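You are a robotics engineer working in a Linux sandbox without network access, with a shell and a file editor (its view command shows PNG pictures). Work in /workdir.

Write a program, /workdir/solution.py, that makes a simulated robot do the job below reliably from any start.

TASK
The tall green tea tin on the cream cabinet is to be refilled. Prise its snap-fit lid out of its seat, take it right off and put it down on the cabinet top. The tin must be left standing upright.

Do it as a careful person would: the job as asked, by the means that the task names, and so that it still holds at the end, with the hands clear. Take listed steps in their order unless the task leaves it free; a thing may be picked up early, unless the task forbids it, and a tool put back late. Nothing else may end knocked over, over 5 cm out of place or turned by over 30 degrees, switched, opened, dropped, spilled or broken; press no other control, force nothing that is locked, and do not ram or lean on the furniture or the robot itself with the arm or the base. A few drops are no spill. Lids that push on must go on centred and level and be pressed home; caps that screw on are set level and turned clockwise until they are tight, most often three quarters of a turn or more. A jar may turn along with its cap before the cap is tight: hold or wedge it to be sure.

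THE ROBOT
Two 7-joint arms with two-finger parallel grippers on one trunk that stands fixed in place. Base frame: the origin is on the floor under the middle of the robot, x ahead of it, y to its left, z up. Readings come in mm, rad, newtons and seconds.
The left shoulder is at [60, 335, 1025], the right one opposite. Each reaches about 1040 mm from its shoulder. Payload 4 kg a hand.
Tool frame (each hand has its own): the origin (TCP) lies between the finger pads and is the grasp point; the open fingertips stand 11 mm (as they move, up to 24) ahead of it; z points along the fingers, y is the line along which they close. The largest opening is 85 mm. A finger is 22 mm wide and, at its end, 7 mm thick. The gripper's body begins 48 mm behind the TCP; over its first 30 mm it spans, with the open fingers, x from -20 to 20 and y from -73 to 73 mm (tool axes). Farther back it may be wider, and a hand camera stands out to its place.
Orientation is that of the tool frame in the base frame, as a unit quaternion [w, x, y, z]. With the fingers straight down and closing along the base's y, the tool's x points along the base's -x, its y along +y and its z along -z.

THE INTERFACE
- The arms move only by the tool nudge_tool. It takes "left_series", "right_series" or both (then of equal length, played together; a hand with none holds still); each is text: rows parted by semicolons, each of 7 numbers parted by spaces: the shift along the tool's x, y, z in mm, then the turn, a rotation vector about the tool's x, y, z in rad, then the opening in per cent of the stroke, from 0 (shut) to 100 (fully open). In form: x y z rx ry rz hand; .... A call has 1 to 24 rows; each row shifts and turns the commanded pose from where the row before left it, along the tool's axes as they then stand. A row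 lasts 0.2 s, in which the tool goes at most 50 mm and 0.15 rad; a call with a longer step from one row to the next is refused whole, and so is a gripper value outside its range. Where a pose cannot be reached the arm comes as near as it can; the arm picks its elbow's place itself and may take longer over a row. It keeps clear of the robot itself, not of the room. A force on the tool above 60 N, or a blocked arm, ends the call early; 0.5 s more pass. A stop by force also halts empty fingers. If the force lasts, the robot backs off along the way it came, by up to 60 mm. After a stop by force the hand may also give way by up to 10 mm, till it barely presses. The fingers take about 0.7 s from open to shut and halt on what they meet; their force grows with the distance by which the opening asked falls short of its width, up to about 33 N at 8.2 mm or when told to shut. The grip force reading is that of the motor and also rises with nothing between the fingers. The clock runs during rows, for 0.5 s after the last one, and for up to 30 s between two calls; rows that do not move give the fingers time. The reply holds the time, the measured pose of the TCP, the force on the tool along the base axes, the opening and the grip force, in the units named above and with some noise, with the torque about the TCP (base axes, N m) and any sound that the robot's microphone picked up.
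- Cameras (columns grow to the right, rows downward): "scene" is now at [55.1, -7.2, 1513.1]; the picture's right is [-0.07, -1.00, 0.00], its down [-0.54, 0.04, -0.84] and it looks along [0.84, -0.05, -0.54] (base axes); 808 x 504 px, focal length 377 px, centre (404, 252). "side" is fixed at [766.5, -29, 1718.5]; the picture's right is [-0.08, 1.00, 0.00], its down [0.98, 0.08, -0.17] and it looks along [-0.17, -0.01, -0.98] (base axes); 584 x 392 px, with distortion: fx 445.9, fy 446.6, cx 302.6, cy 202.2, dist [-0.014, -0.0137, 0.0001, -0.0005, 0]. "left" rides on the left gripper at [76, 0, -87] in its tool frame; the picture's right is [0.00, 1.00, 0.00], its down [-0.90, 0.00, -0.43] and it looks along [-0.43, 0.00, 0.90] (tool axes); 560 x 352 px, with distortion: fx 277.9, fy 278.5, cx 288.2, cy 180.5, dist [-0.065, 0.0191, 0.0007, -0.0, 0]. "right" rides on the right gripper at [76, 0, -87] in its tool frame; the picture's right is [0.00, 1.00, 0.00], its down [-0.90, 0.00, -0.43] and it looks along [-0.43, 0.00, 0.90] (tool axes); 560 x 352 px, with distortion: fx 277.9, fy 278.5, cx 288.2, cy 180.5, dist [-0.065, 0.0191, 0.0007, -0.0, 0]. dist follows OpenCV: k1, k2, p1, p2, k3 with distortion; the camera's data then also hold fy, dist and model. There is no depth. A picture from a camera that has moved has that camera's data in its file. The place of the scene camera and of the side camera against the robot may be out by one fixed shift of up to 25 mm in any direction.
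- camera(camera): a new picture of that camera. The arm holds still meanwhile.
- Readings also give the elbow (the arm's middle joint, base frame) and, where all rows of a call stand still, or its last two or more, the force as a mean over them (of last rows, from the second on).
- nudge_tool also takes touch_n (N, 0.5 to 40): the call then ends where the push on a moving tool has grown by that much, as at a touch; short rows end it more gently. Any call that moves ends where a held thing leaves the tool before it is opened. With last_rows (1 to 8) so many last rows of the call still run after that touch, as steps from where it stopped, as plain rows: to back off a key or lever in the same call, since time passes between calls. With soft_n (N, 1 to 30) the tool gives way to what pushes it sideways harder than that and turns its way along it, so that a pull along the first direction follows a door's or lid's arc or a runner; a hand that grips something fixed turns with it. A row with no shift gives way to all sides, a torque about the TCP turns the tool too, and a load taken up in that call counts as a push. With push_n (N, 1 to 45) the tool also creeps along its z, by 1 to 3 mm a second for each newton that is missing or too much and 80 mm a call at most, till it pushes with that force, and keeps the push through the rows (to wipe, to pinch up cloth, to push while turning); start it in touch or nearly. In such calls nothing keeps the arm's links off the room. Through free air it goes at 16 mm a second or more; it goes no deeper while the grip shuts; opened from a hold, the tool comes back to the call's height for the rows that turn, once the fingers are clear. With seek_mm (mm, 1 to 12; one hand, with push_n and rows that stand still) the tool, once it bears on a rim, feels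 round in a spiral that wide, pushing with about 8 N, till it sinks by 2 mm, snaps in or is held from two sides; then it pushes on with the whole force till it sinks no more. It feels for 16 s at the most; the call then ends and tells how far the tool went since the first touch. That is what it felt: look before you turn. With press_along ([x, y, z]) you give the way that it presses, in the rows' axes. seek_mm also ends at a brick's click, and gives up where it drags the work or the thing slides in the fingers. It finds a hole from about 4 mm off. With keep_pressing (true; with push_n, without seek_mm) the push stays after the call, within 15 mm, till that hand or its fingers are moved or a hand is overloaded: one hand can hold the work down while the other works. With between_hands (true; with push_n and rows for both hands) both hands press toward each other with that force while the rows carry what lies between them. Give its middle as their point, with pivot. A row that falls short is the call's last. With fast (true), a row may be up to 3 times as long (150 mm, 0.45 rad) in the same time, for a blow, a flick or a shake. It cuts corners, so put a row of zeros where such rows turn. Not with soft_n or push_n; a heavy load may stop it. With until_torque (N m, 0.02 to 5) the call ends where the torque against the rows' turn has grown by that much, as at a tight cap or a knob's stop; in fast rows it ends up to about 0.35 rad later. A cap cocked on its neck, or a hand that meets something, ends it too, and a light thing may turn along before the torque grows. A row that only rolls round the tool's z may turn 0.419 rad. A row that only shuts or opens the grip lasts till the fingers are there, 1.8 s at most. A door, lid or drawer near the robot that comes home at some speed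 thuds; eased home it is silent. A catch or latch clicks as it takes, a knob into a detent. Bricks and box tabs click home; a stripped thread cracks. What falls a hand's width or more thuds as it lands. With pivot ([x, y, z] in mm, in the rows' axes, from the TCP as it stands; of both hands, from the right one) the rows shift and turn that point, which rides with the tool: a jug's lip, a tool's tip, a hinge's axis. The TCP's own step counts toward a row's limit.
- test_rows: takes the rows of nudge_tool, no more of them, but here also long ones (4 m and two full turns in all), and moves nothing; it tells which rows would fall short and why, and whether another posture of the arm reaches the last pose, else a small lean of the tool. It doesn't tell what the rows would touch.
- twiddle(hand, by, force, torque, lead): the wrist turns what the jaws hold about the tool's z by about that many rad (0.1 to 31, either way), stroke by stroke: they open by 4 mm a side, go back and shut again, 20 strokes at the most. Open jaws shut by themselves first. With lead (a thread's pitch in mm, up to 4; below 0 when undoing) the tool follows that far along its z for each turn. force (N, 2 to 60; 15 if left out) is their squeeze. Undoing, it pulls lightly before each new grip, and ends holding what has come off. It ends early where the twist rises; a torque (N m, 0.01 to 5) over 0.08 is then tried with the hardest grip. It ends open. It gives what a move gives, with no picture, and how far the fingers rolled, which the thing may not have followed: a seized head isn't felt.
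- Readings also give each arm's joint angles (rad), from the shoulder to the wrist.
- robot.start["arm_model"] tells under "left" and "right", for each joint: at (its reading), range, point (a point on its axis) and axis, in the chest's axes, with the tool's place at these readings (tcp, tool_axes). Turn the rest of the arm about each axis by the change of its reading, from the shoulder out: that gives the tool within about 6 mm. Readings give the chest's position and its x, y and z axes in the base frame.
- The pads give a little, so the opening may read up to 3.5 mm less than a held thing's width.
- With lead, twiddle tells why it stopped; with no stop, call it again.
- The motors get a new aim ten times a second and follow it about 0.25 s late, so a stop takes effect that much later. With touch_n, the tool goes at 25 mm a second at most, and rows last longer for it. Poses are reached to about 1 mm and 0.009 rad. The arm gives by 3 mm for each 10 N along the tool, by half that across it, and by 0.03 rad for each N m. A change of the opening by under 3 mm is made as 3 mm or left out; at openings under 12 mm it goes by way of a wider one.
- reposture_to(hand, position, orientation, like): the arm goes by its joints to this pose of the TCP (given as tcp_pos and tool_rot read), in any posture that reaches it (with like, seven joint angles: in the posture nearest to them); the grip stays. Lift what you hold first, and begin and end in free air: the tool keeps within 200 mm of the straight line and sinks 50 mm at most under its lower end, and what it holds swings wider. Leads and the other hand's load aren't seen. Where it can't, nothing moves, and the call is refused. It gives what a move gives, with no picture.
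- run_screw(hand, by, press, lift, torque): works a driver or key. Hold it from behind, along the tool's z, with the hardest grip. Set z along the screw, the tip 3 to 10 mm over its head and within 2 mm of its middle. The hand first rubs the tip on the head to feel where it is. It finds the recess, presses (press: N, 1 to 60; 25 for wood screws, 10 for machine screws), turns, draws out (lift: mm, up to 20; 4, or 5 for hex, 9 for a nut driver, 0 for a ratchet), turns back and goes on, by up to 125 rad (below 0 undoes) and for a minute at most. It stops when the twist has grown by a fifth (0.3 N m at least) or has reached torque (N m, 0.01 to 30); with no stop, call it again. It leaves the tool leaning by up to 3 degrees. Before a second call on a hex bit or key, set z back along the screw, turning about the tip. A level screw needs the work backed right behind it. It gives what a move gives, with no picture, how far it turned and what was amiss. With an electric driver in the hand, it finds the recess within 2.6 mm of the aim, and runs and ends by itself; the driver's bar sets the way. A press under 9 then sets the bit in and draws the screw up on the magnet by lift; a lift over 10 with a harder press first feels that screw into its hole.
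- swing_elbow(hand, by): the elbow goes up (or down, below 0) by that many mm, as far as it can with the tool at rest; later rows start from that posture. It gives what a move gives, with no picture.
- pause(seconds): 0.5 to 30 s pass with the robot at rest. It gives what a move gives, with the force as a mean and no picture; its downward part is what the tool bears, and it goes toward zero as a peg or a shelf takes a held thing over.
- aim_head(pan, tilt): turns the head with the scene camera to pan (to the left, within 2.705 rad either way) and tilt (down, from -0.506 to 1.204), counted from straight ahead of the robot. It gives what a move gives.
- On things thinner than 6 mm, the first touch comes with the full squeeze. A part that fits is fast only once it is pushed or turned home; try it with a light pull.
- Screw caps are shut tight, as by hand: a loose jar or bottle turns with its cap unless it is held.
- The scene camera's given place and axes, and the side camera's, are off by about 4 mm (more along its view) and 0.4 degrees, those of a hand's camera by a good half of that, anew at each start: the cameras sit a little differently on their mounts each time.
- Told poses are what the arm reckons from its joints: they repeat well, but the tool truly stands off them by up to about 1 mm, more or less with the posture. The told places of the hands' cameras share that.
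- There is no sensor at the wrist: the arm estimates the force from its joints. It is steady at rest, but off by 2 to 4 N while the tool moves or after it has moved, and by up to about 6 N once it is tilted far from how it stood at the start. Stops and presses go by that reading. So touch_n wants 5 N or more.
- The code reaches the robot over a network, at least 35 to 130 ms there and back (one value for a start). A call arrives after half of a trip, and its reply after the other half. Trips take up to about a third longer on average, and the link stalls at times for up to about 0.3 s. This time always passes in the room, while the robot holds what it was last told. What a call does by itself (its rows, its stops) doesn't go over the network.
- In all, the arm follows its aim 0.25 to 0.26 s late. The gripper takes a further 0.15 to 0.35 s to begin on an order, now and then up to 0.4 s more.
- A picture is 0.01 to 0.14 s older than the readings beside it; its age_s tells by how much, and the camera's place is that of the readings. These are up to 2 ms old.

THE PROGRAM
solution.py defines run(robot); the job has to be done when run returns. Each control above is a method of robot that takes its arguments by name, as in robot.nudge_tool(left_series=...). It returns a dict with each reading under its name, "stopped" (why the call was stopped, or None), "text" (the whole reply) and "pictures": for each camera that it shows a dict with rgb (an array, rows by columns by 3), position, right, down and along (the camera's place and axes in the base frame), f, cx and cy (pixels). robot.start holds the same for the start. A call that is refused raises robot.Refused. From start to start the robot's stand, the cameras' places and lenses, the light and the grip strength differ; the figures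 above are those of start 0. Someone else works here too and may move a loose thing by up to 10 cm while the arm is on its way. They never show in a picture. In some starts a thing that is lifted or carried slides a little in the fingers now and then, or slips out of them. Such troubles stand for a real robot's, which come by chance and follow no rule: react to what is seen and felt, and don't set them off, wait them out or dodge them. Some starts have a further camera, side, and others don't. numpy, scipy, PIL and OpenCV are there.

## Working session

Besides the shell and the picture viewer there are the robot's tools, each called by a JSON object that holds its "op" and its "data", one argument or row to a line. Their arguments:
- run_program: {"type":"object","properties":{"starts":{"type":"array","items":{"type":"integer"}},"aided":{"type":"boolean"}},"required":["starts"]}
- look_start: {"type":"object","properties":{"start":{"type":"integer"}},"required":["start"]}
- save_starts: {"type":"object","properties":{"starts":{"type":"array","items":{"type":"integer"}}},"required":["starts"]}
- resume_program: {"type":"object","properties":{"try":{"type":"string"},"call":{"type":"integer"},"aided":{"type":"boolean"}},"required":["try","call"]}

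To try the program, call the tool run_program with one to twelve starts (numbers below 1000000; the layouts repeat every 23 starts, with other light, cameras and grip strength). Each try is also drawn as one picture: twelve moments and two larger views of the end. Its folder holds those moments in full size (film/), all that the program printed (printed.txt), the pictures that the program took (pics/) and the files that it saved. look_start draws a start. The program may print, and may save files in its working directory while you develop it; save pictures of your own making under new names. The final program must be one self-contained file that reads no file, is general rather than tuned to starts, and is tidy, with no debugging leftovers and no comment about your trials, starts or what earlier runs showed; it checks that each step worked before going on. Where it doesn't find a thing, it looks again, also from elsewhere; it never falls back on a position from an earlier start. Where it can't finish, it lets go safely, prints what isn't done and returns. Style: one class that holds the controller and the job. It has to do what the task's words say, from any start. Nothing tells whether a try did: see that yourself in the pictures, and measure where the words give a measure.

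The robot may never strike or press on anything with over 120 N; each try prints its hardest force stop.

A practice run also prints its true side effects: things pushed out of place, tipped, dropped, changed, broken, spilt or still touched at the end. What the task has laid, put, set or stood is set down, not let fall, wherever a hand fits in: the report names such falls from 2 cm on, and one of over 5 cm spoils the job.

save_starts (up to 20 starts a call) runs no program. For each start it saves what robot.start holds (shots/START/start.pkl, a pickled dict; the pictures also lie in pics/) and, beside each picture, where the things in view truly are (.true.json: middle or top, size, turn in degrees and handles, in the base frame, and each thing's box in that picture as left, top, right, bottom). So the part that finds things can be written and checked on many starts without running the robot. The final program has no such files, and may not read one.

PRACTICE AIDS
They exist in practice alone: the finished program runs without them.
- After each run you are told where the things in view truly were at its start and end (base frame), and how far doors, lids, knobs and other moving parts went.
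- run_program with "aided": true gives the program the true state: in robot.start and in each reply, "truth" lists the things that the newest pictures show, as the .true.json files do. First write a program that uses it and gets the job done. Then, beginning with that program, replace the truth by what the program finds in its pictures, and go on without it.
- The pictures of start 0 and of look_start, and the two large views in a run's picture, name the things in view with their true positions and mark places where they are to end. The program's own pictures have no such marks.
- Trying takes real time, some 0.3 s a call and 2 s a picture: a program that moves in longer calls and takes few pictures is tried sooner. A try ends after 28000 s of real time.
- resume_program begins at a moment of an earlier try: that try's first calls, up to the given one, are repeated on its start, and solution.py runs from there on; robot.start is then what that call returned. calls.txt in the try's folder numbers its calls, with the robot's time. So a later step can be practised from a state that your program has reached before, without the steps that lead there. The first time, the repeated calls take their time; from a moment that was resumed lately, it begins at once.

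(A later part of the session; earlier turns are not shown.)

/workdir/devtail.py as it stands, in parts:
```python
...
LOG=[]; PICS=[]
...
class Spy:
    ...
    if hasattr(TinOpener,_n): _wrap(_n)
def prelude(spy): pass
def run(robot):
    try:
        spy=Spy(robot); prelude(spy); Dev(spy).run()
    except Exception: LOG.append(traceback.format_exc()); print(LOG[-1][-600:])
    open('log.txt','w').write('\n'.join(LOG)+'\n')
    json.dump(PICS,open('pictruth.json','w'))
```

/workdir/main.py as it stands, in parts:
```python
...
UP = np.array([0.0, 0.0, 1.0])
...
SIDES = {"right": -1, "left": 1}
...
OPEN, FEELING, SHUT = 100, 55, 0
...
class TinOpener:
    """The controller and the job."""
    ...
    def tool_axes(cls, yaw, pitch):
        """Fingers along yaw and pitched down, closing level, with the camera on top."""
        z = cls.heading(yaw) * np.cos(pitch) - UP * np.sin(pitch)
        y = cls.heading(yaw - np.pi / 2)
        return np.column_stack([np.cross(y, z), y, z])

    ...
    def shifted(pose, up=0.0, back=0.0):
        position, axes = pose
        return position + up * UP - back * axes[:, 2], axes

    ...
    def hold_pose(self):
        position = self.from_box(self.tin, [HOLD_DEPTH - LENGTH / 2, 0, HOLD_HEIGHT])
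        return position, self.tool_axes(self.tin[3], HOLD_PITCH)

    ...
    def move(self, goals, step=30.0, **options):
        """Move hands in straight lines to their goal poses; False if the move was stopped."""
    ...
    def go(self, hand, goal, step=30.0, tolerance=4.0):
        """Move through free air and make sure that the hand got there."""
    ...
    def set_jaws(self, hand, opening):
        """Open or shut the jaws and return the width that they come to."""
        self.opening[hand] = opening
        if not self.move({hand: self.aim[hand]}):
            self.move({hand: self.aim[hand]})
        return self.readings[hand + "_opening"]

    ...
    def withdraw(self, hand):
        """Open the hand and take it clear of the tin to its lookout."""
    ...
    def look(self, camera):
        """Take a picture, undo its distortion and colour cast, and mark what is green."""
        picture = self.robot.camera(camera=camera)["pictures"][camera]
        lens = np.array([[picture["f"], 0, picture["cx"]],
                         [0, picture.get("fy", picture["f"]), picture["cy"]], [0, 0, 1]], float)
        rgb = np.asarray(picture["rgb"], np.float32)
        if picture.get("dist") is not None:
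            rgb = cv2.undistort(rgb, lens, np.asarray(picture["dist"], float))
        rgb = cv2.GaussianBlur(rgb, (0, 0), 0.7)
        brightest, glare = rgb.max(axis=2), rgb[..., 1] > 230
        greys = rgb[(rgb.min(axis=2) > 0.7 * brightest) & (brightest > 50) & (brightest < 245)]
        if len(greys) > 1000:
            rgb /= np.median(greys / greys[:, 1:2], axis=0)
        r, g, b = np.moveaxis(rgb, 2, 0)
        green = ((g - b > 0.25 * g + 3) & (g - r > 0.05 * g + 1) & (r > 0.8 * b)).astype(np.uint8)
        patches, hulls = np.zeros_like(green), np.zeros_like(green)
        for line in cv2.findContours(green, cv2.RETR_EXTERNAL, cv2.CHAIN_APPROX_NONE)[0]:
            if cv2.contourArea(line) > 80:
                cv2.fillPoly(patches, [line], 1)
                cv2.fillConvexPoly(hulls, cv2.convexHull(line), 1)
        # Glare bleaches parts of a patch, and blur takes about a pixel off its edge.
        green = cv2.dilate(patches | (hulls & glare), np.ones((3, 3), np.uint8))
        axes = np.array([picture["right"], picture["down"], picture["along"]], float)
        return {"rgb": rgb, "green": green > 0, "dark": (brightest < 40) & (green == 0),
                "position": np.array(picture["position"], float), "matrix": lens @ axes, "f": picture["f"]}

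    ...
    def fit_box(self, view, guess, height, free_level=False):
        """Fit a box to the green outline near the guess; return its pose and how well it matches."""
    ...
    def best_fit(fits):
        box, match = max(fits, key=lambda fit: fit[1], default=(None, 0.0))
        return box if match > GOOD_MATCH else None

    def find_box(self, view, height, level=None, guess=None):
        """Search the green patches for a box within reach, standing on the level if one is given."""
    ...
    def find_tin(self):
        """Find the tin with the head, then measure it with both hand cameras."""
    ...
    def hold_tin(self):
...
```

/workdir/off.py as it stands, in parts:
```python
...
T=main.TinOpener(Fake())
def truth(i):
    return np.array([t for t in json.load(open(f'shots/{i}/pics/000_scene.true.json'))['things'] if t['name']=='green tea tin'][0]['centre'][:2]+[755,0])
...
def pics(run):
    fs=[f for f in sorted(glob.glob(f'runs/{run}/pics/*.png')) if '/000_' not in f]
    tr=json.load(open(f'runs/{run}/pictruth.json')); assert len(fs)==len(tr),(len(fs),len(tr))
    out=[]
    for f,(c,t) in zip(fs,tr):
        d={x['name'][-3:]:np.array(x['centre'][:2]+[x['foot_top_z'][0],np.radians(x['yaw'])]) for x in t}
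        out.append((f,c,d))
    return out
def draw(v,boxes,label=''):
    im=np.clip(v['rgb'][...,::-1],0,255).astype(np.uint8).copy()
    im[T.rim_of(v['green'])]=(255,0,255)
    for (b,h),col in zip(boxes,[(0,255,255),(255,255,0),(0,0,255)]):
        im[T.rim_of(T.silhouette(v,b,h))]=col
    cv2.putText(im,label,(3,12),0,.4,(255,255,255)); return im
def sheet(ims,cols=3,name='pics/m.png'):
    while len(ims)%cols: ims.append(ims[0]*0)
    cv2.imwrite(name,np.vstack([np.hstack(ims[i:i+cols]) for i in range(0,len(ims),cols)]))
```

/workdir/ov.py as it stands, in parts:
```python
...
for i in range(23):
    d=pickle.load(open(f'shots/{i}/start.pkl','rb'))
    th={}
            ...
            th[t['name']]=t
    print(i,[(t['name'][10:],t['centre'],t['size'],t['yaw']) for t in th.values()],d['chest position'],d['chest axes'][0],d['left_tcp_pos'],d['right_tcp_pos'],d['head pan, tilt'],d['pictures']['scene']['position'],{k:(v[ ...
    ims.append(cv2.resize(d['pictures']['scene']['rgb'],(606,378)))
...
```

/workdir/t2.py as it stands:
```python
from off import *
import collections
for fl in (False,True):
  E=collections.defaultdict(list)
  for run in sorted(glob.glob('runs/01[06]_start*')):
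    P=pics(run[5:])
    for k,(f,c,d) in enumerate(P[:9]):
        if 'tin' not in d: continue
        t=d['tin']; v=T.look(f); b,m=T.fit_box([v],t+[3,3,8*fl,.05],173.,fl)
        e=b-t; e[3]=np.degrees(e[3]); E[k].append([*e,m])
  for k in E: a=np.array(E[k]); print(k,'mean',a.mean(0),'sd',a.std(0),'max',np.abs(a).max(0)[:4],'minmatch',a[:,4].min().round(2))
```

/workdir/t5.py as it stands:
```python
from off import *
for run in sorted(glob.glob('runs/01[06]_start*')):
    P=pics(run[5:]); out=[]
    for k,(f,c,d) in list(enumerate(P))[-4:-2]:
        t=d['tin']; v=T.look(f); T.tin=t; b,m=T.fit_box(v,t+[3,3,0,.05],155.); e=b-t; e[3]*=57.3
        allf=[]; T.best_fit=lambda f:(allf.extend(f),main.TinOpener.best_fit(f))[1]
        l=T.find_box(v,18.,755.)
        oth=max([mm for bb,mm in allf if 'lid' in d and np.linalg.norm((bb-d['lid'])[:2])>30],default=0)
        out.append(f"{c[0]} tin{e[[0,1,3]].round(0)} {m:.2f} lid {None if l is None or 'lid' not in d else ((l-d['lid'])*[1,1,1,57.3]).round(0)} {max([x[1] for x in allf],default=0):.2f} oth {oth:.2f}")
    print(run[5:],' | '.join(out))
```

View /workdir/runs/017_start15/film.png

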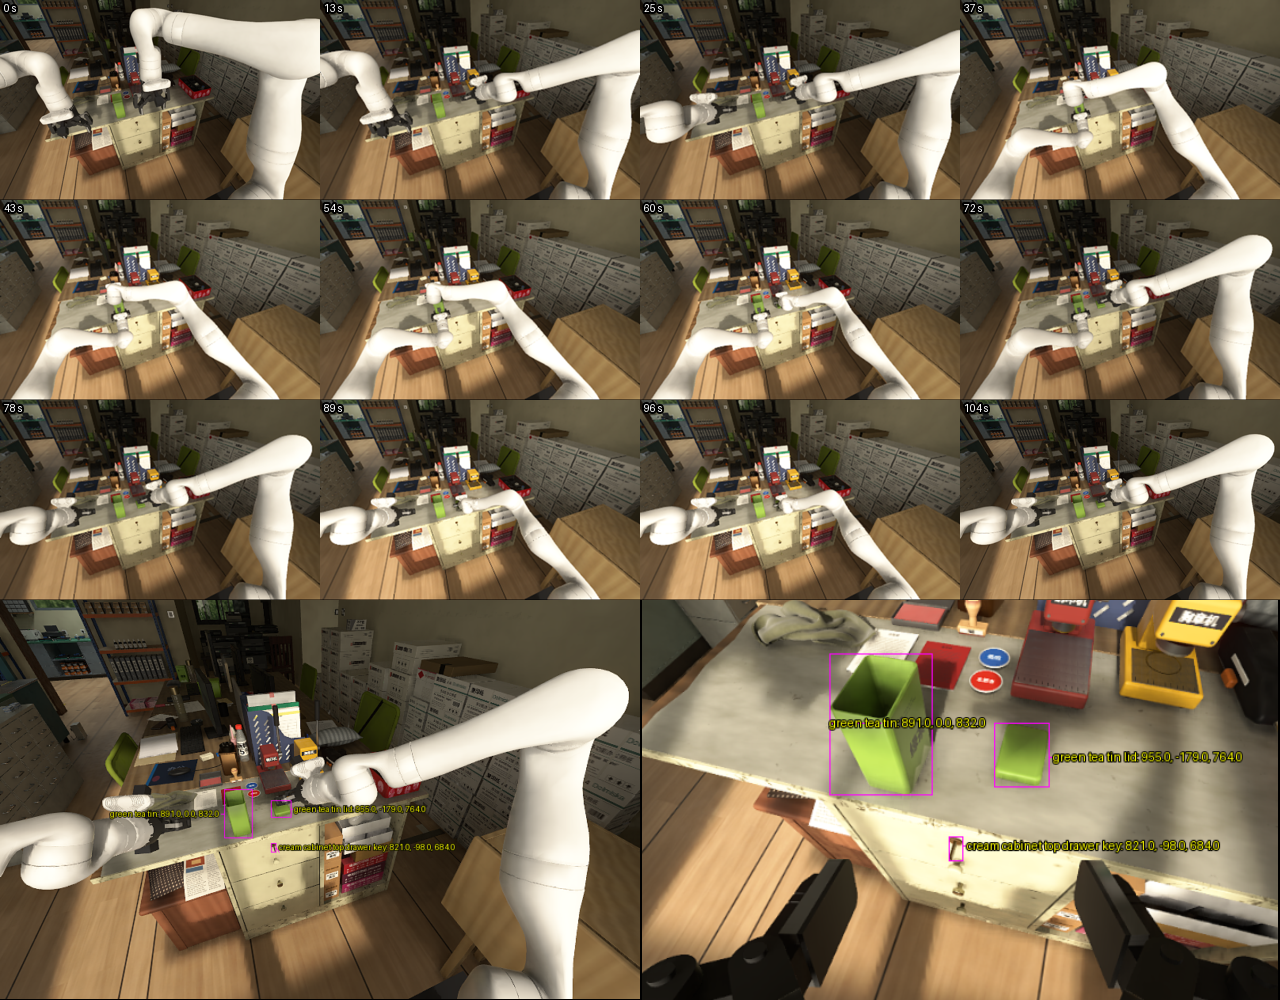

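```bash
cd /workdir && cat > t6.py <<'EOF'
from off import *
R=[]
for run in sorted(glob.glob(sys.argv[1])):
    P=pics(run[5:])
    for k,(f,c,d) in enumerate(P):
        if 'tin' not in d or c=='scene': continue
        closed='lid' not in d and k<9 or 'lid' in d and d['lid'][2]>880
        if not closed and k<len(P)-3: continue
        h=173. if closed else 155.
        v=T.look(f); b,m=T.fit_box(v,d['tin']+[3,3,3,.03],h,True); R.append((m,run[5:],k,f,b,h))
R.sort(key=lambda r:r[0]); ims=[]; seen=set()
for m,run,k,f,b,h in R:
    if (run,k<3,k>8) in seen or k in(7,8): continue
    seen.add((run,k<3,k>8)); ims.append(draw(T.look(f),[(b,h)],f'{run} {k} {m:.2f}'))
    if len(ims)==6: break
sheet(ims,3); print([round(r[0],2) for r in R[:20]])
EOF
python3 t6.py 'runs/01[067]_start*'
```

```text
[np.float64(0.69), np.float64(0.73), np.float64(0.74), np.float64(0.76), np.float64(0.76), np.float64(0.79), np.float64(0.79), np.float64(0.79), np.float64(0.79), np.float64(0.79), np.float64(0.79), np.float64(0.8), np.float64(0.8), np.float64(0.8), np.float64(0.8), np.float64(0.81), np.float64(0.81), np.float64(0.81), np.float64(0.81), np.float64(0.81)]
```

View /workdir/pics/m.png

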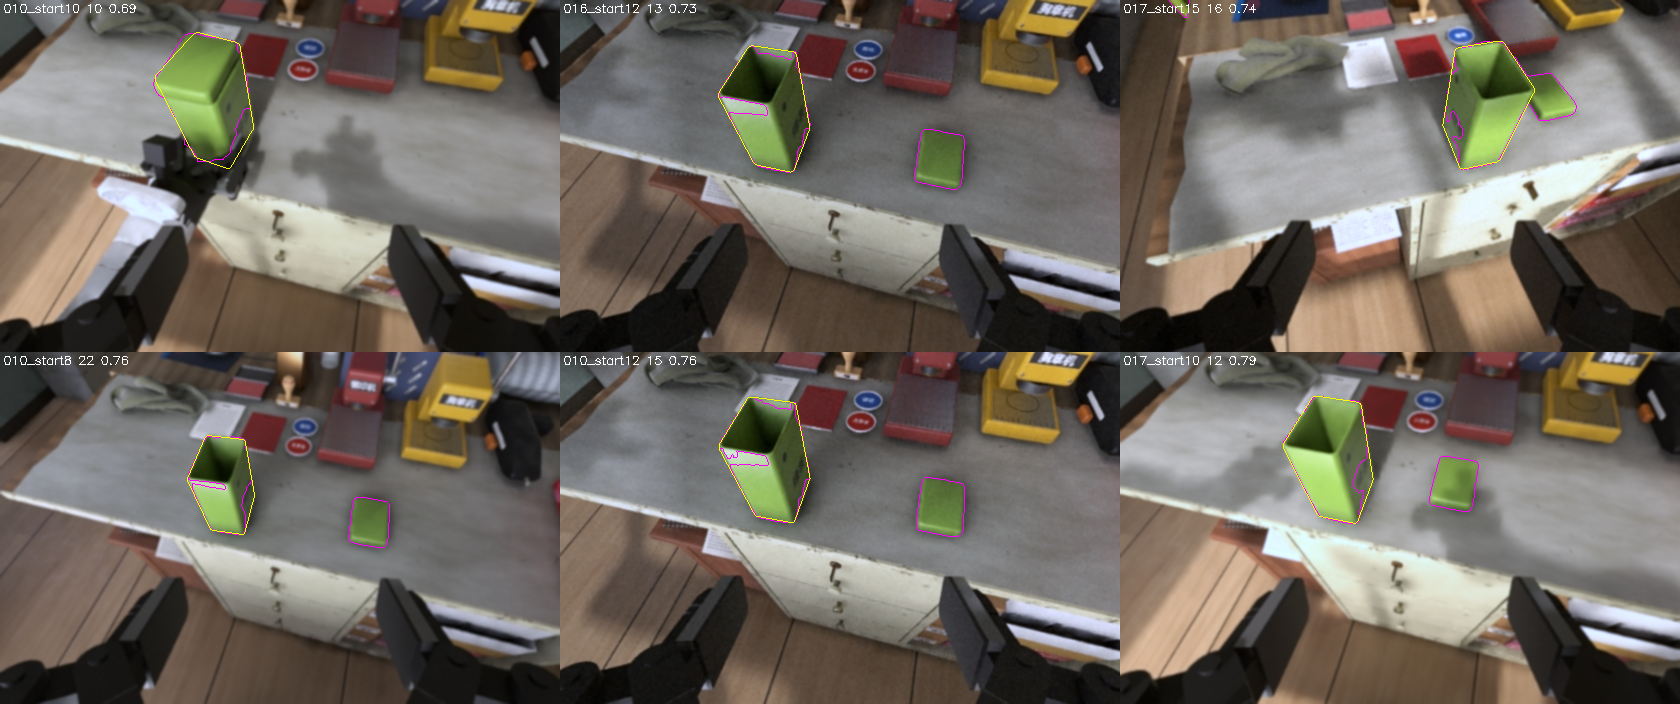

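```bash
cd /workdir && python3 - <<'EOF'
s=open('main.py').read()
a='''        # Glare bleaches parts of a patch, and blur takes about a pixel off its edge.
        green = cv2.dilate(patches | (hulls & glare), np.ones((3, 3), np.uint8))
'''
b='''        # Light bleaches parts of a patch, and blur takes about a pixel off its edge.
        bleached = glare | ((g - b > 0.1 * g) & (g > r))
        green = cv2.dilate(patches | (hulls & bleached), np.ones((3, 3), np.uint8))
'''
assert a in s; open('main.py','w').write(s.replace(a,b))
EOF
python3 t6.py 'runs/01[067]_start*'; sed -i 's/T.fit_box(\[v\],/T.fit_box(v,/; s/01\[06\]/01[067]/; s/for fl in (False,True)/for fl in (True,)/' t2.py; python3 t2.py; python3 off.py | awk '{print $(NF-5),$(NF-3)}' | tr '\n' ' '
```

```text
[np.float64(0.65), np.float64(0.77), np.float64(0.78), np.float64(0.79), np.float64(0.8), np.float64(0.8), np.float64(0.8), np.float64(0.81), np.float64(0.81), np.float64(0.81), np.float64(0.81), np.float64(0.81), np.float64(0.82), np.float64(0.82), np.float64(0.82), np.float64(0.82), np.float64(0.82), np.float64(0.83), np.float64(0.83), np.float64(0.83)]
0 mean [-27.84   3.4   25.69   2.86   0.96] sd [9.35 9.38 8.4  4.15 0.05] max [47.44 15.87 44.66  8.58] minmatch 0.82
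1 mean [-3.04 -1.04  5.05  1.    0.95] sd [2.12 1.95 2.21 0.45 0.06] max [6.8  3.93 8.33 1.98] minmatch 0.85
2 mean [-3.93  3.26  6.38  0.44  0.98] sd [2.66 1.91 3.18 0.37 0.03] max [ 8.97  5.73 12.98  1.47] minmatch 0.88
3 mean [-2.75  0.23  4.81  0.13  0.99] sd [2.02 2.14 2.08 0.21 0.01] max [6.88 3.49 8.97 0.51] minmatch 0.96
4 mean [-4.4   0.96  2.49  0.69  0.98] sd [3.39 1.64 2.14 0.53 0.01] max [10.42  3.24  5.93  1.5 ] minmatch 0.97
5 mean [-3.15  0.21  5.18  0.18  0.97] sd [1.88 2.13 2.01 0.24 0.04] max [7.08 3.55 8.72 0.65] minmatch 0.84
6 mean [-1.18  0.3   0.35 -0.2   1.  ] sd [3.33 1.31 2.08 0.39 0.  ] max [7.27 2.98 3.45 0.9 ] minmatch 0.99
7 mean [-4.44  0.21  6.35  0.13  0.87] sd [1.81 2.12 1.89 0.24 0.06] max [8.64 3.59 9.88 0.59] minmatch 0.77
8 mean [-4.35  0.49  6.32  0.11  0.88] sd [1.95 2.27 1.89 0.29 0.07] max [8.92 3.96 9.82 0.56] minmatch 0.8
np.float64(0.99)) 0 np.float64(0.98)) 0 np.float64(0.97)) 0.57 np.float64(0.94)) 0.58 np.float64(0.98)) 0.3 np.float64(0.98)) 0.31 np.float64(0.98)) 0.43 np.float64(0.99)) 0.24 np.float64(0.99)) 0 np.float64(0.99)) 0.14 np.float64(0.99)) 0.46 np.float64(0.98)) 0.53 np.float64(0.9)) 0.22 np.float64(0.97)) 0.71 np.float64(0.95)) 0 np.float64(0.98)) 0.54 np.float64(0.98)) 0.24 np.float64(0.98)) 0.4 np.float64(0.99)) 0.19 np.float64(0.99)) 0 np.float64(0.98)) 0 np.float64(0.98)) 0.17 np.float64(0.98)) 0.19 
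```

```bash
cd /workdir && python3 - <<'EOF'
s=open('main.py').read()
a='''cv2.dilate(patches | (hulls & bleached), np.ones((3, 3), np.uint8))'''
b='''cv2.dilate(patches | (cv2.erode(hulls, None) & bleached), None)'''
assert a in s; open('main.py','w').write(s.replace(a,b))
EOF
python3 t6.py 'runs/01[067]_start*' | sed 's/np.float64//g'; python3 t2.py;  sed -i "s/01\[06\]/01[067]/; s/155.); e/155.,True); e/" t5.py; python3 t5.py | awk '{print $1}' >/dev/null; python3 t5.py | sed 's/\[[^]]*\]//g'
```

```text
[(0.66), (0.79), (0.79), (0.79), (0.81), (0.81), (0.81), (0.81), (0.82), (0.82), (0.82), (0.82), (0.82), (0.83), (0.83), (0.83), (0.83), (0.83), (0.83), (0.83)]
0 mean [-21.54   3.05  20.9    1.97   0.97] sd [10.12  9.23  7.78  3.08  0.04] max [46.31 15.49 38.13  7.  ] minmatch 0.84
1 mean [0.21 1.16 1.79 0.78 0.94] sd [2.59 2.36 2.57 0.51 0.06] max [4.78 6.21 5.61 1.93] minmatch 0.82
2 mean [-0.71  0.87  3.35  0.39  0.98] sd [3.   1.79 3.2  0.33 0.03] max [5.98 3.52 9.69 1.31] minmatch 0.85
3 mean [-1.25  0.24  2.85  0.1   0.99] sd [2.06 2.13 1.91 0.23 0.  ] max [5.55 3.5  6.62 0.49] minmatch 0.98
4 mean [-3.14  0.79  1.99  0.43  0.98] sd [3.36 1.73 2.1  0.89 0.01] max [9.2  3.84 5.45 2.24] minmatch 0.96
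5 mean [-1.51  0.23  3.13  0.14  0.99] sd [1.91 2.13 1.91 0.24 0.01] max [5.68 3.55 6.71 0.61] minmatch 0.96
6 mean [-0.35  0.37 -0.41 -0.03  0.99] sd [3.33 1.36 2.08 0.44 0.  ] max [6.45 3.   4.18 1.09] minmatch 0.99
7 mean [-2.35  0.22  3.87  0.11  0.9 ] sd [1.81 2.12 1.89 0.21 0.06] max [6.63 3.59 7.39 0.52] minmatch 0.79
8 mean [-2.13  0.52  3.68  0.09  0.91] sd [1.94 2.31 1.97 0.3  0.07] max [6.51 3.98 7.43 0.69] minmatch 0.79
010_start10 r tin 0.91 lid  0.80 oth 0.00 | l tin 0.92 lid  0.70 oth 0.00
010_start11 r tin 0.98 lid  0.97 oth 0.00 | l tin 0.99 lid  0.88 oth 0.00
010_start12 r tin 0.98 lid  0.97 oth 0.00 | l tin 0.99 lid  0.78 oth 0.00
010_start13 r tin 0.98 lid  0.89 oth 0.00 | l tin 0.99 lid  0.76 oth 0.00
010_start8 r tin 0.78 lid None 1.00 oth 0.00 | l tin 0.99 lid None 0.61 oth 0.00
010_start9 r tin 0.99 lid  0.93 oth 0.00 | l tin 0.99 lid  0.79 oth 0.00
016_start0 r tin 0.99 lid  0.98 oth 0.29 | l tin 0.99 lid None 0.59 oth 0.43
016_start12 r tin 0.98 lid  0.96 oth 0.00 | l tin 0.99 lid  0.79 oth 0.00
016_start4 r tin 0.99 lid  1.00 oth 0.00 | l tin 0.99 lid  0.93 oth 0.00
016_start6 r tin 0.99 lid  1.00 oth 0.00 | l tin 0.99 lid  0.72 oth 0.00
017_start0 r tin 1.00 lid  1.00 oth 0.00 | r tin 0.99 lid  0.89 oth 0.32
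017_start10 r tin 0.99 lid  0.90 oth 0.90 | r tin 0.82 lid  0.82 oth 0.00
017_start14 r tin 0.99 lid  0.87 oth 0.87 | r tin 0.91 lid  0.88 oth 0.00
017_start15 r tin 0.99 lid  1.00 oth 0.00 | r tin 0.82 lid  0.98 oth 0.00
017_start16 r tin 0.99 lid  0.90 oth 0.90 | r tin 0.98 lid  0.99 oth 0.00
017_start17 r tin 0.97 lid  0.86 oth 0.86 | r tin 0.93 lid  0.79 oth 0.00
```

```bash
cd /workdir && python3 - <<'EOF'
import pickle
ids={tuple(pickle.load(open(f'shots/{i}/start.pkl','rb'))['left_tcp_pos']):i for i in range(23)}
print(len(ids))
s=open('devtail.py').read()
s=s[:s.index('def prelude(spy)')]
s+=f'IDS={ids}\n'+'''
SCEN={}
def prelude(spy):
    k=min(IDS,key=lambda p:np.linalg.norm(np.subtract(p,spy.start['left_tcp_pos'])))
    sc=SCEN.get(IDS[k],{}) if np.linalg.norm(np.subtract(k,spy.start['left_tcp_pos']))<1 else {}
    LOG.append(f'SCENARIO {sc}')
    if 'move' in sc:
        dx,dy,dyaw=sc['move']; T=TinOpener(spy); T.find_tin(); T.hold_tin(); T.withdraw(T.opener)
        T.go(T.holder,T.shifted(T.hold_pose(),up=1),tolerance=9)
        T.tin=T.tin+[dx,dy,0,np.radians(dyaw)]
        T.move({T.holder:T.shifted(T.hold_pose(),up=1)},8.); T.withdraw(T.holder); T.withdraw(T.opener)
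        T.move({h:(np.array([480,300*SIDES[h],1100.]),T.tool_axes(0,.9)) for h in SIDES})
        spy.start=T.readings; LOG.append('PRELUDE DONE')
    return sc
class Dev2(Dev):
    sc={}; done=False; nsight=0
    def sight_tin(s,*a,**k):
        ok=super().sight_tin(*a,**k); s.nsight+=1
        if s.sc.get('stale',[0])[0]==s.nsight: s.tin=s.tin+s.sc['stale'][1]
        return ok
    def put_lid_down(s):
        if 'drop' in s.sc and not s.done:
            s.done=True; dx,dy,dz,dyaw=s.sc['drop']; p,R=s.aim[s.opener]
            s.move({s.opener:(p+[dx,dy,dz],Rotation.from_rotvec(UP*np.radians(dyaw)).as_matrix()@R)})
            s.set_jaws(s.opener,OPEN); s.robot.pause(seconds=1.); s.go(s.opener,s.shifted(s.aim[s.opener],up=25)); s.set_jaws(s.opener,SHUT)
        return super().put_lid_down()
def run(robot):
    try:
        spy=Spy(robot); Dev2.sc=prelude(spy); Dev2(spy).run()
    except Exception: LOG.append(traceback.format_exc()); print(LOG[-1][-600:])
    open('log.txt','w').write('\\n'.join(LOG)+'\\n')
    json.dump(PICS,open('pictruth.json','w'))
'''
open('devtail.py','w').write(s)
EOF
cat > mkdev.sh <<'EOF'
cat main.py devtail.py > solution.py; echo "SCEN=$1" >> solution.py
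EOF
sh mkdev.sh "{18:dict(move=(95,0,0)),19:dict(move=(70,70,20)),20:dict(move=(0,100,-25)),21:dict(move=(30,-95,25)),22:dict(move=(70,-70,-20))}"
python3 -c "
from off import *
print([(i,truth(i)[:2]) for i in range(18,23)])"
```

```text
23
[(18, array([890.,   0.])), (19, array([890.,   0.])), (20, array([890.,   0.])), (21, array([890.,   0.])), (22, array([890.,   0.]))]
```

{"op": "run_program", "data": {
  "starts": [18,19,20,21,22],
  "aided": true
}}

```text
start 18: the program ran to its end; ended at 131 s after 75 calls; force stops 0; side effects: none; picture: runs/018_start18/film.png
truly, at the start (base frame, mm): green tea tin middle [890.0, 0.0, 832.0], turned 0.0 degrees
truly, at the end (base frame, mm): green tea tin middle [978.0, 0.0, 832.0], turned 1.0 degrees; cream cabinet top drawer key middle [821.0, -98.0, 684.0], turned to -0.0 degrees (shut 0.0, open 90.0); green tea tin lid middle [988.0, -275.0, 764.0], turned 1.0 degrees
truly, parts that move: cream cabinet top drawer key turns from 0 (shut) to 90 (open) degrees: -0 at the start, -0 to -0 on the way, -0 at the end; cream cabinet top drawer slides from 0 (shut) to 285 (open) mm: 0 at the start, 0 to 0 on the way, 0 at the end; seal embosser ram slides from -1 (shut) to 31 (open) mm: -1 at the start, -1 to -1 on the way, -1 at the end; seal embosser lever turns from 0 (shut) to 70 (open) degrees: 0 at the start, 0 to 0 on the way, 0 at the end; badge press ram slides from -1 (shut) to 31 (open) mm: -1 at the start, -1 to -1 on the way, -1 at the end; badge press lever turns from 0 (shut) to 70 (open) degrees: 0 at the start, 0 to 0 on the way, 0 at the end
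Done: the tin stands open and its lid lies on the cabinet top.

start 19: the program ran to its end; ended at 130 s after 78 calls; force stops 0; side effects: none; picture: runs/018_start19/film.png
truly, at the start (base frame, mm): green tea tin middle [890.0, 0.0, 832.0], turned 0.0 degrees
truly, at the end (base frame, mm): green tea tin middle [959.0, 59.0, 832.0], turned 19.0 degrees; cream cabinet top drawer key middle [821.0, -98.0, 684.0], turned to -0.0 degrees (shut 0.0, open 90.0); green tea tin lid middle [1004.0, -115.0, 764.0], turned 20.0 degrees
truly, parts that move: cream cabinet top drawer key turns from 0 (shut) to 90 (open) degrees: -0 at the start, -0 to -0 on the way, -0 at the end; cream cabinet top drawer slides from 0 (shut) to 285 (open) mm: 0 at the start, 0 to 0 on the way, 0 at the end; seal embosser ram slides from -1 (shut) to 31 (open) mm: -1 at the start, -1 to -1 on the way, -1 at the end; seal embosser lever turns from 0 (shut) to 70 (open) degrees: 0 at the start, 0 to 0 on the way, 0 at the end; badge press ram slides from -1 (shut) to 31 (open) mm: -1 at the start, -1 to -1 on the way, -1 at the end
Done: the tin stands open and its lid lies on the cabinet top.

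start 20: the program ran to its end; ended at 47 s after 21 calls; force stops 0; side effects: tea tin near is still touched; picture: runs/018_start20/film.png
truly, at the start (base frame, mm): green tea tin middle [890.0, 0.0, 832.0], turned 0.0 degrees
truly, at the end (base frame, mm): green tea tin middle [885.0, -3.0, 835.0], turned 1.0 degrees; green tea tin lid middle [880.0, -3.0, 922.0], turned 1.0 degrees; cream cabinet top drawer key middle [821.0, -98.0, 684.0], turned to -0.0 degrees (shut 0.0, open 90.0); red badge blank middle [1105.0, -85.0, 759.0], turned -90.0 degrees; cream cabinet top drawer middle [965.0, -107.0, 590.0], slid to 0.0 (shut 0.0, open 285.0); red membership book middle [1135.0, 15.0, 757.0], turned -90.0 degrees; pad of statements middle [1145.0, 135.0, 758.0], turned -90.0 degrees; blue badge blank middle [1175.0, -85.0, 759.0], turned -90.0 degrees; seal embosser ram middle [1205.0, -200.0, 837.0], slid to -1.0 (shut -1.0, open 31.0); paid stamp middle [1260.0, -20.0, 794.0], turned -90.0 degrees; seal embosser middle [1195.0, -200.0, 838.0], turned -90.0 degrees; folded newspaper middle [1000.0, 225.0, 462.0], its own corners [[858.0, 306.0, 440.0], [859.0, 136.0, 445.0], [1148.0, 145.0, 462.0], [1141.0, 315.0, 463.0]], 100% lying open
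truly, parts that move: cream cabinet top drawer key turns from 0 (shut) to 90 (open) degrees: -0 at the start, -0 to -0 on the way, -0 at the end; cream cabinet top drawer slides from 0 (shut) to 285 (open) mm: 0 at the start, 0 to 0 on the way, 0 at the end; seal embosser ram slides from -1 (shut) to 31 (open) mm: -1 at the start, -1 to -1 on the way, -1 at the end
ine 682, in run
    spy=Spy(robot); Dev2.sc=prelude(spy); Dev2(spy).run()
                            ~~~~~~~^^^^^
  File "solution.py", line 661, in prelude
    dx,dy,dyaw=sc['move']; T=TinOpener(spy); T.find_tin(); T.hold_tin(); T.withdraw(T.opener)
                                                                         ~~~~~~~~~~^^^^^^^^^^
  File "solution.py", line 190, in withdraw
    self.go(hand, lookout)
    ~~~~~~~^^^^^^^^^^^^^^^
  File "solution.py", line 158, in go
    raise RuntimeError(f"the {hand} hand cannot reach its place")
RuntimeError: the right hand cannot reach its place

start 21: the program ran to its end; ended at 50 s after 25 calls; force stops 0; side effects: none; picture: runs/018_start21/film.png
truly, at the start (base frame, mm): green tea tin middle [890.0, 0.0, 832.0], turned 0.0 degrees
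truly, at the end (base frame, mm): green tea tin middle [905.0, -61.0, 832.0], turned 16.0 degrees; cream cabinet top drawer key middle [821.0, -98.0, 684.0], turned to -0.0 degrees (shut 0.0, open 90.0); green tea tin lid middle [905.0, -61.0, 919.0], turned 16.0 degrees; cream cabinet top drawer middle [965.0, -107.0, 590.0], slid to 0.0 (shut 0.0, open 285.0); red badge blank middle [1105.0, -85.0, 759.0], turned -90.0 degrees; red membership book middle [1135.0, 15.0, 757.0], turned -90.0 degrees; blue badge blank middle [1175.0, -85.0, 759.0], turned -90.0 degrees; seal embosser ram middle [1205.0, -200.0, 837.0], slid to -1.0 (shut -1.0, open 31.0); seal embosser middle [1195.0, -200.0, 838.0], turned -90.0 degrees; pad of statements middle [1145.0, 135.0, 758.0], turned -90.0 degrees
truly, parts that move: cream cabinet top drawer key turns from 0 (shut) to 90 (open) degrees: -0 at the start, -0 to -0 on the way, -0 at the end; cream cabinet top drawer slides from 0 (shut) to 285 (open) mm: 0 at the start, 0 to 0 on the way, 0 at the end; seal embosser ram slides from -1 (shut) to 31 (open) mm: -1 at the start, -1 to -1 on the way, -1 at the end; seal embosser lever turns from 0 (shut) to 70 (open) degrees: 0 at the start, 0 to 0 on the way, 0 at the end
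2(spy).run()
                            ~~~~~~~^^^^^
  File "solution.py", line 664, in prelude
    T.move({T.holder:T.shifted(T.hold_pose(),up=1)},8.); T.withdraw(T.holder); T.withdraw(T.opener)
                                                         ~~~~~~~~~~^^^^^^^^^^
  File "solution.py", line 186, in withdraw
    self.go(hand, self.shifted(self.aim[hand], back=90), 15.0)
    ~~~~~~~^^^^^^^^^^^^^^^^^^^^^^^^^^^^^^^^^^^^^^^^^^^^^^^^^^^
  File "solution.py", line 158, in go
    raise RuntimeError(f"the {hand} hand cannot reach its place")
RuntimeError: the left hand cannot reach its place

start 22: the program ran to its end; ended at 138 s after 76 calls; force stops 0; side effects: none; picture: runs/018_start22/film.png
truly, at the start (base frame, mm): green tea tin middle [890.0, 0.0, 832.0], turned 0.0 degrees
truly, at the end (base frame, mm): green tea tin middle [959.0, -73.0, 832.0], turned -20.0 degrees; cream cabinet top drawer key middle [821.0, -98.0, 684.0], turned to -0.0 degrees (shut 0.0, open 90.0); green tea tin lid middle [1035.0, 196.0, 767.0], turned -20.0 degrees
truly, parts that move: cream cabinet top drawer key turns from 0 (shut) to 90 (open) degrees: -0 at the start, -0 to -0 on the way, -0 at the end; cream cabinet top drawer slides from 0 (shut) to 285 (open) mm: 0 at the start, 0 to 0 on the way, 0 at the end; seal embosser ram slides from -1 (shut) to 31 (open) mm: -1 at the start, -1 to -1 on the way, -1 at the end; seal embosser lever turns from 0 (shut) to 70 (open) degrees: 0 at the start, 0 to 0 on the way, 0 at the end; badge press ram slides from -1 (shut) to 31 (open) mm: -1 at the start, -1 to -1 on the way, -1 at the end; cream cabinet middle drawer slides from 0 (shut) to 285 (open) mm: 0 at the start, 0 to 0 on the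 way, 0 at the end
Done: the tin stands open and its lid lies on the cabinet top.
```

```bash
cd /workdir && grep -v " cam " runs/018_start20/log.txt | grep -E "^[0-9]" | cut -c1-260; echo; grep -v " cam " runs/018_start21/log.txt | grep -E "^[0-9]" | tail -n 6 | cut -c1-260
```

```text
2 repos 13.2 R[617.3,-179.5,1069.9] F[-0,0,4] M0.11 o85.3/0 q[-0.7,0.5,-1.3,2.0,1.8,0.6,-1.6] tin[890,0,832]y0t0 lid[890,0,919]y0t0  
3 repos 26.1 L[617.2,160.4,1069.6] F[-2,-4,-0] M0.41 o85.3/0 q[-0.6,0.5,-1.3,2.0,1.8,0.6,-1.6] tin[890,0,832]y0t0 lid[890,0,919]y0t0  
6 nudge 29.0 R[769.7,-1.6,1024.4] F[1,-0,4] M0.3 o85.3/0 q[0.2,0.9,-1.0,1.3,1.8,1.1,-1.6] tin[890,0,832]y0t0 lid[890,0,919]y0t0  
7 nudge 32.5 L[719.7,-1.6,853.9] F[-5,-4,-0] M0.23 o85.3/0 q[0.3,1.4,-0.8,1.6,2.7,1.6,-2.4] tin[890,0,832]y0t0 lid[890,0,919]y0t0  
10 nudge 36.1 L[802.1,-1.7,822.1] F[-5,-3,-0] M0.22 o85.3/0 q[0.3,1.5,-0.7,1.4,2.8,1.4,-2.3] tin[890,0,832]y0t0 lid[890,0,919]y0t0  
13 nudge 38.3 L[857.5,-1.5,815.1] F[-6,-3,-2] M0.09 o85.3/0 q[0.3,1.5,-0.7,1.1,2.8,1.2,-2.3] tin[890,0,832]y0t0 lid[890,0,919]y0t0  
15 nudge 40.6 L[857.3,-1.7,815.6] F[-6,-2,-2] M0.09 o69.9/43 q[0.3,1.5,-0.7,1.1,2.8,1.2,-2.3] tin[890,0,832]y0t0 lid[890,0,919]y0t0  
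17 nudge 41.8 R[769.5,-2.1,1024.9] F[-0,0,4] M0.27 o85.3/0 q[0.2,0.9,-1.0,1.3,1.8,1.1,-1.6] tin[890,0,833]y0t0 lid[890,0,919]y0t0  
18 nudge 42.7 R[769.5,-2.1,1024.9] F[-0,0,4] M0.27 o85.3/0 q[0.2,0.9,-1.0,1.3,1.8,1.1,-1.6] tin[890,0,833]y0t0 lid[890,0,919]y0t0  
19 nudge 44.8 R[734.5,-36.5,885.2] F[2,10,37] M1.48 o85.5/1 q[0.1,1.1,-0.9,1.7,2.2,1.0,-2.0] tin[885,-2,836]y1t4 lid[880,-2,922]y1t4  
20 nudge 45.6 R[734.6,-37.0,885.3] F[2,9,37] M1.46 o85.5/1 q[0.1,1.1,-0.9,1.7,2.2,1.0,-2.0] tin[885,-2,835]y1t4 lid[880,-3,922]y1t4  
21 nudge 46.5 R[734.6,-37.1,885.4] F[2,9,37] M1.46 o85.5/1 q[0.1,1.1,-0.9,1.7,2.2,1.0,-2.0] tin[885,-3,835]y1t4 lid[880,-3,922]y1t4  

20 nudge 41.5 L[860.4,1.6,815.1] F[-1,-0,-4] M-0.19 o70.0/39 q[0.3,1.5,-0.7,1.1,2.8,1.2,-2.3] tin[888,2,838]y0t0 lid[888,2,925]y0t0  
21 nudge 44.4 L[880.5,-67.6,816.3] F[1,-1,0] M-0.19 o70.0/38 q[0.7,1.8,-0.8,0.0,2.4,1.0,-1.8] tin[905,-61,833]y16t0 lid[905,-61,919]y16t0  
22 nudge 45.9 L[880.4,-67.9,815.0] F[0,-1,-1] M-0.23 o85.2/0 q[0.7,1.8,-0.8,0.0,2.4,1.0,-1.8] tin[905,-61,832]y16t0 lid[905,-61,919]y16t0  
23 nudge 47.9 L[795.3,-92.6,825.9] F[1,-2,-2] M-0.16 o85.2/0 q[0.7,1.6,-0.8,0.7,2.5,1.4,-2.1] tin[905,-61,832]y16t0 lid[905,-61,919]y16t0  
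24 nudge 49.3 L[800.3,-118.9,824.8] F[-0,-3,-2] M-0.18 o85.2/0 q[0.9,1.8,-0.8,0.1,2.4,1.3,-1.8] tin[905,-61,832]y16t0 lid[905,-61,919]y16t0  
25 nudge 50.1 L[801.2,-117.9,826.0] F[0,-3,-1] M-0.29 o85.2/0 q[0.8,1.8,-0.8,0.1,2.4,1.3,-1.8] tin[905,-61,832]y16t0 lid[905,-61,919]y16t0  
```

View /workdir/runs/018_start20/film.png

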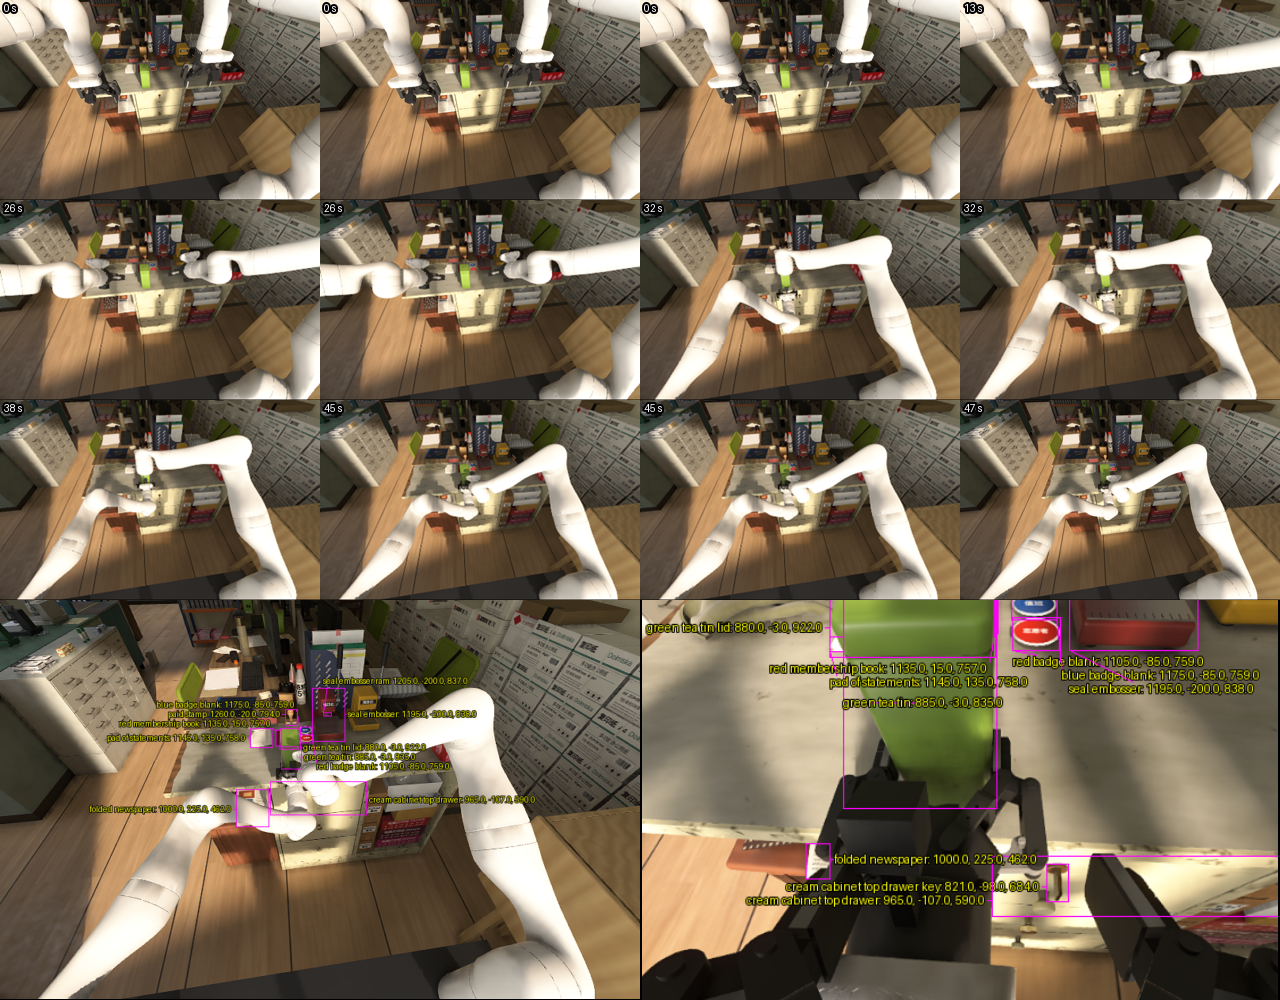

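```bash
cd /workdir && cat > t7.py <<'EOF'
from off import *
P=pics('018_start20'); ims=[]
for k in (7,8):
    f,c,d=P[k]; v=T.look(f); T.tin=d['tin']
    allf=[]; T.best_fit=lambda f:(allf.extend(f),main.TinOpener.best_fit(f))[1]
    b=T.find_box(v,173.,guess=d['tin']+[-3,0,3,0])
    for bb,m in allf: print(k,bb,round(m,2))
    ims.append(draw(v,[(b,173.),(allf[0][0],173.)]))
sheet(ims,2)
EOF
python3 t7.py
```

```text
7 [883.3   -1.47 764.93  -0.01] 0.78
7 [883.46  -1.46 764.83  -0.01] 0.78
7 [883.46  -1.46 764.83  -0.01] 0.78
7 [883.46  -1.46 764.83  -0.01] 0.78
7 [893.89  -7.45 251.57   0.15] 0.36
7 [901.68   4.82 199.19   0.93] 0.36
7 [894.4   -8.59 250.72   0.13] 0.39
8 [883.14  -1.76 765.15  -0.01] 0.78
8 [883.21  -1.76 765.09  -0.01] 0.78
8 [883.21  -1.76 765.09  -0.01] 0.78
8 [883.21  -1.76 765.09  -0.01] 0.78
8 [894.42  -8.72 256.91   0.16] 0.41
8 [894.51  -8.72 256.5    0.16] 0.41
8 [896.32  -4.91 115.45   1.57] 0.97
```

View /workdir/pics/m.png

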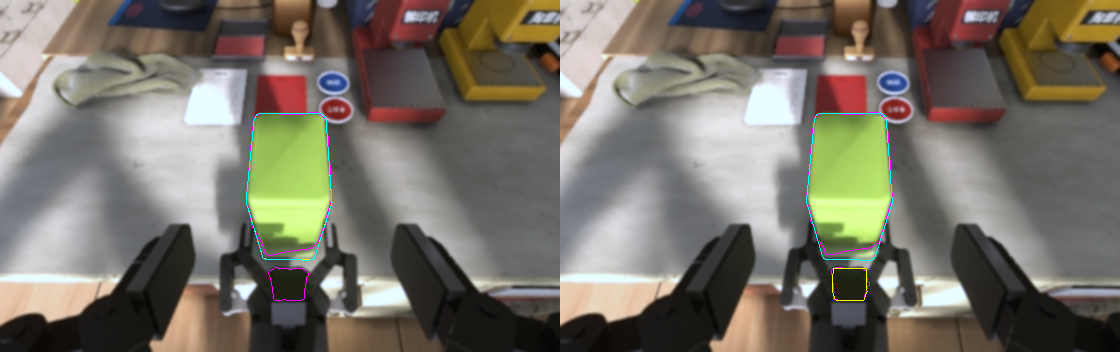

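```bash
cd /workdir && cat > t8.py <<'EOF'
from off import *
import re
ims=[]
for run in ('018_start22','018_start18','018_start19'):
    P=pics(run); log=open(f'runs/{run}/log.txt').read().split('\n')
    i=[n for n,l in enumerate(log) if 'CHOOSE_SPOT' in l][0]; k=sum(' cam ' in l for l in log[:i])-1
    print([l[:130] for l in log if 'SHARE' in l or 'CHOOSE' in l])
    f,c,d=P[k]; v=T.look(f); T.tin=d['tin']; T.opener=c
    lid=[p[2]['lid'] for p in P if 'lid' in p[2]][-1]
    ims.append(draw(v,[(lid,18.)],run))
sheet(ims,3)
EOF
python3 t8.py
```

```text
["   SHARE_OUT_HANDS ('left', 'right', (0.52, 18.0)) m0.00 spot None | tin[959,-74,832]y-20t0 lid[959,-74,919]y-20t0", '   CHOOSE_SPOT None m0.00 spot [1030.6,199.0,760.0,-0.3] | tin[959,-73,833]y-20t0 lid[959,-73,919]y-20t0']
["   SHARE_OUT_HANDS ('right', 'left', (0.44, 26.0)) m0.00 spot None | tin[977,-1,832]y1t0 lid[977,-1,919]y1t0", '   CHOOSE_SPOT None m0.00 spot [983.6,-275.5,760.1,0.0] | tin[978,-1,833]y1t0 lid[978,-1,919]y1t0']
["   SHARE_OUT_HANDS ('right', 'left', (0.61, 10.0)) m0.00 spot None | tin[957,63,832]y19t0 lid[957,63,919]y19t0", '   CHOOSE_SPOT None m0.00 spot [1002.8,-114.9,758.0,0.3] | tin[959,60,833]y19t0 lid[959,60,919]y19t0']
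```

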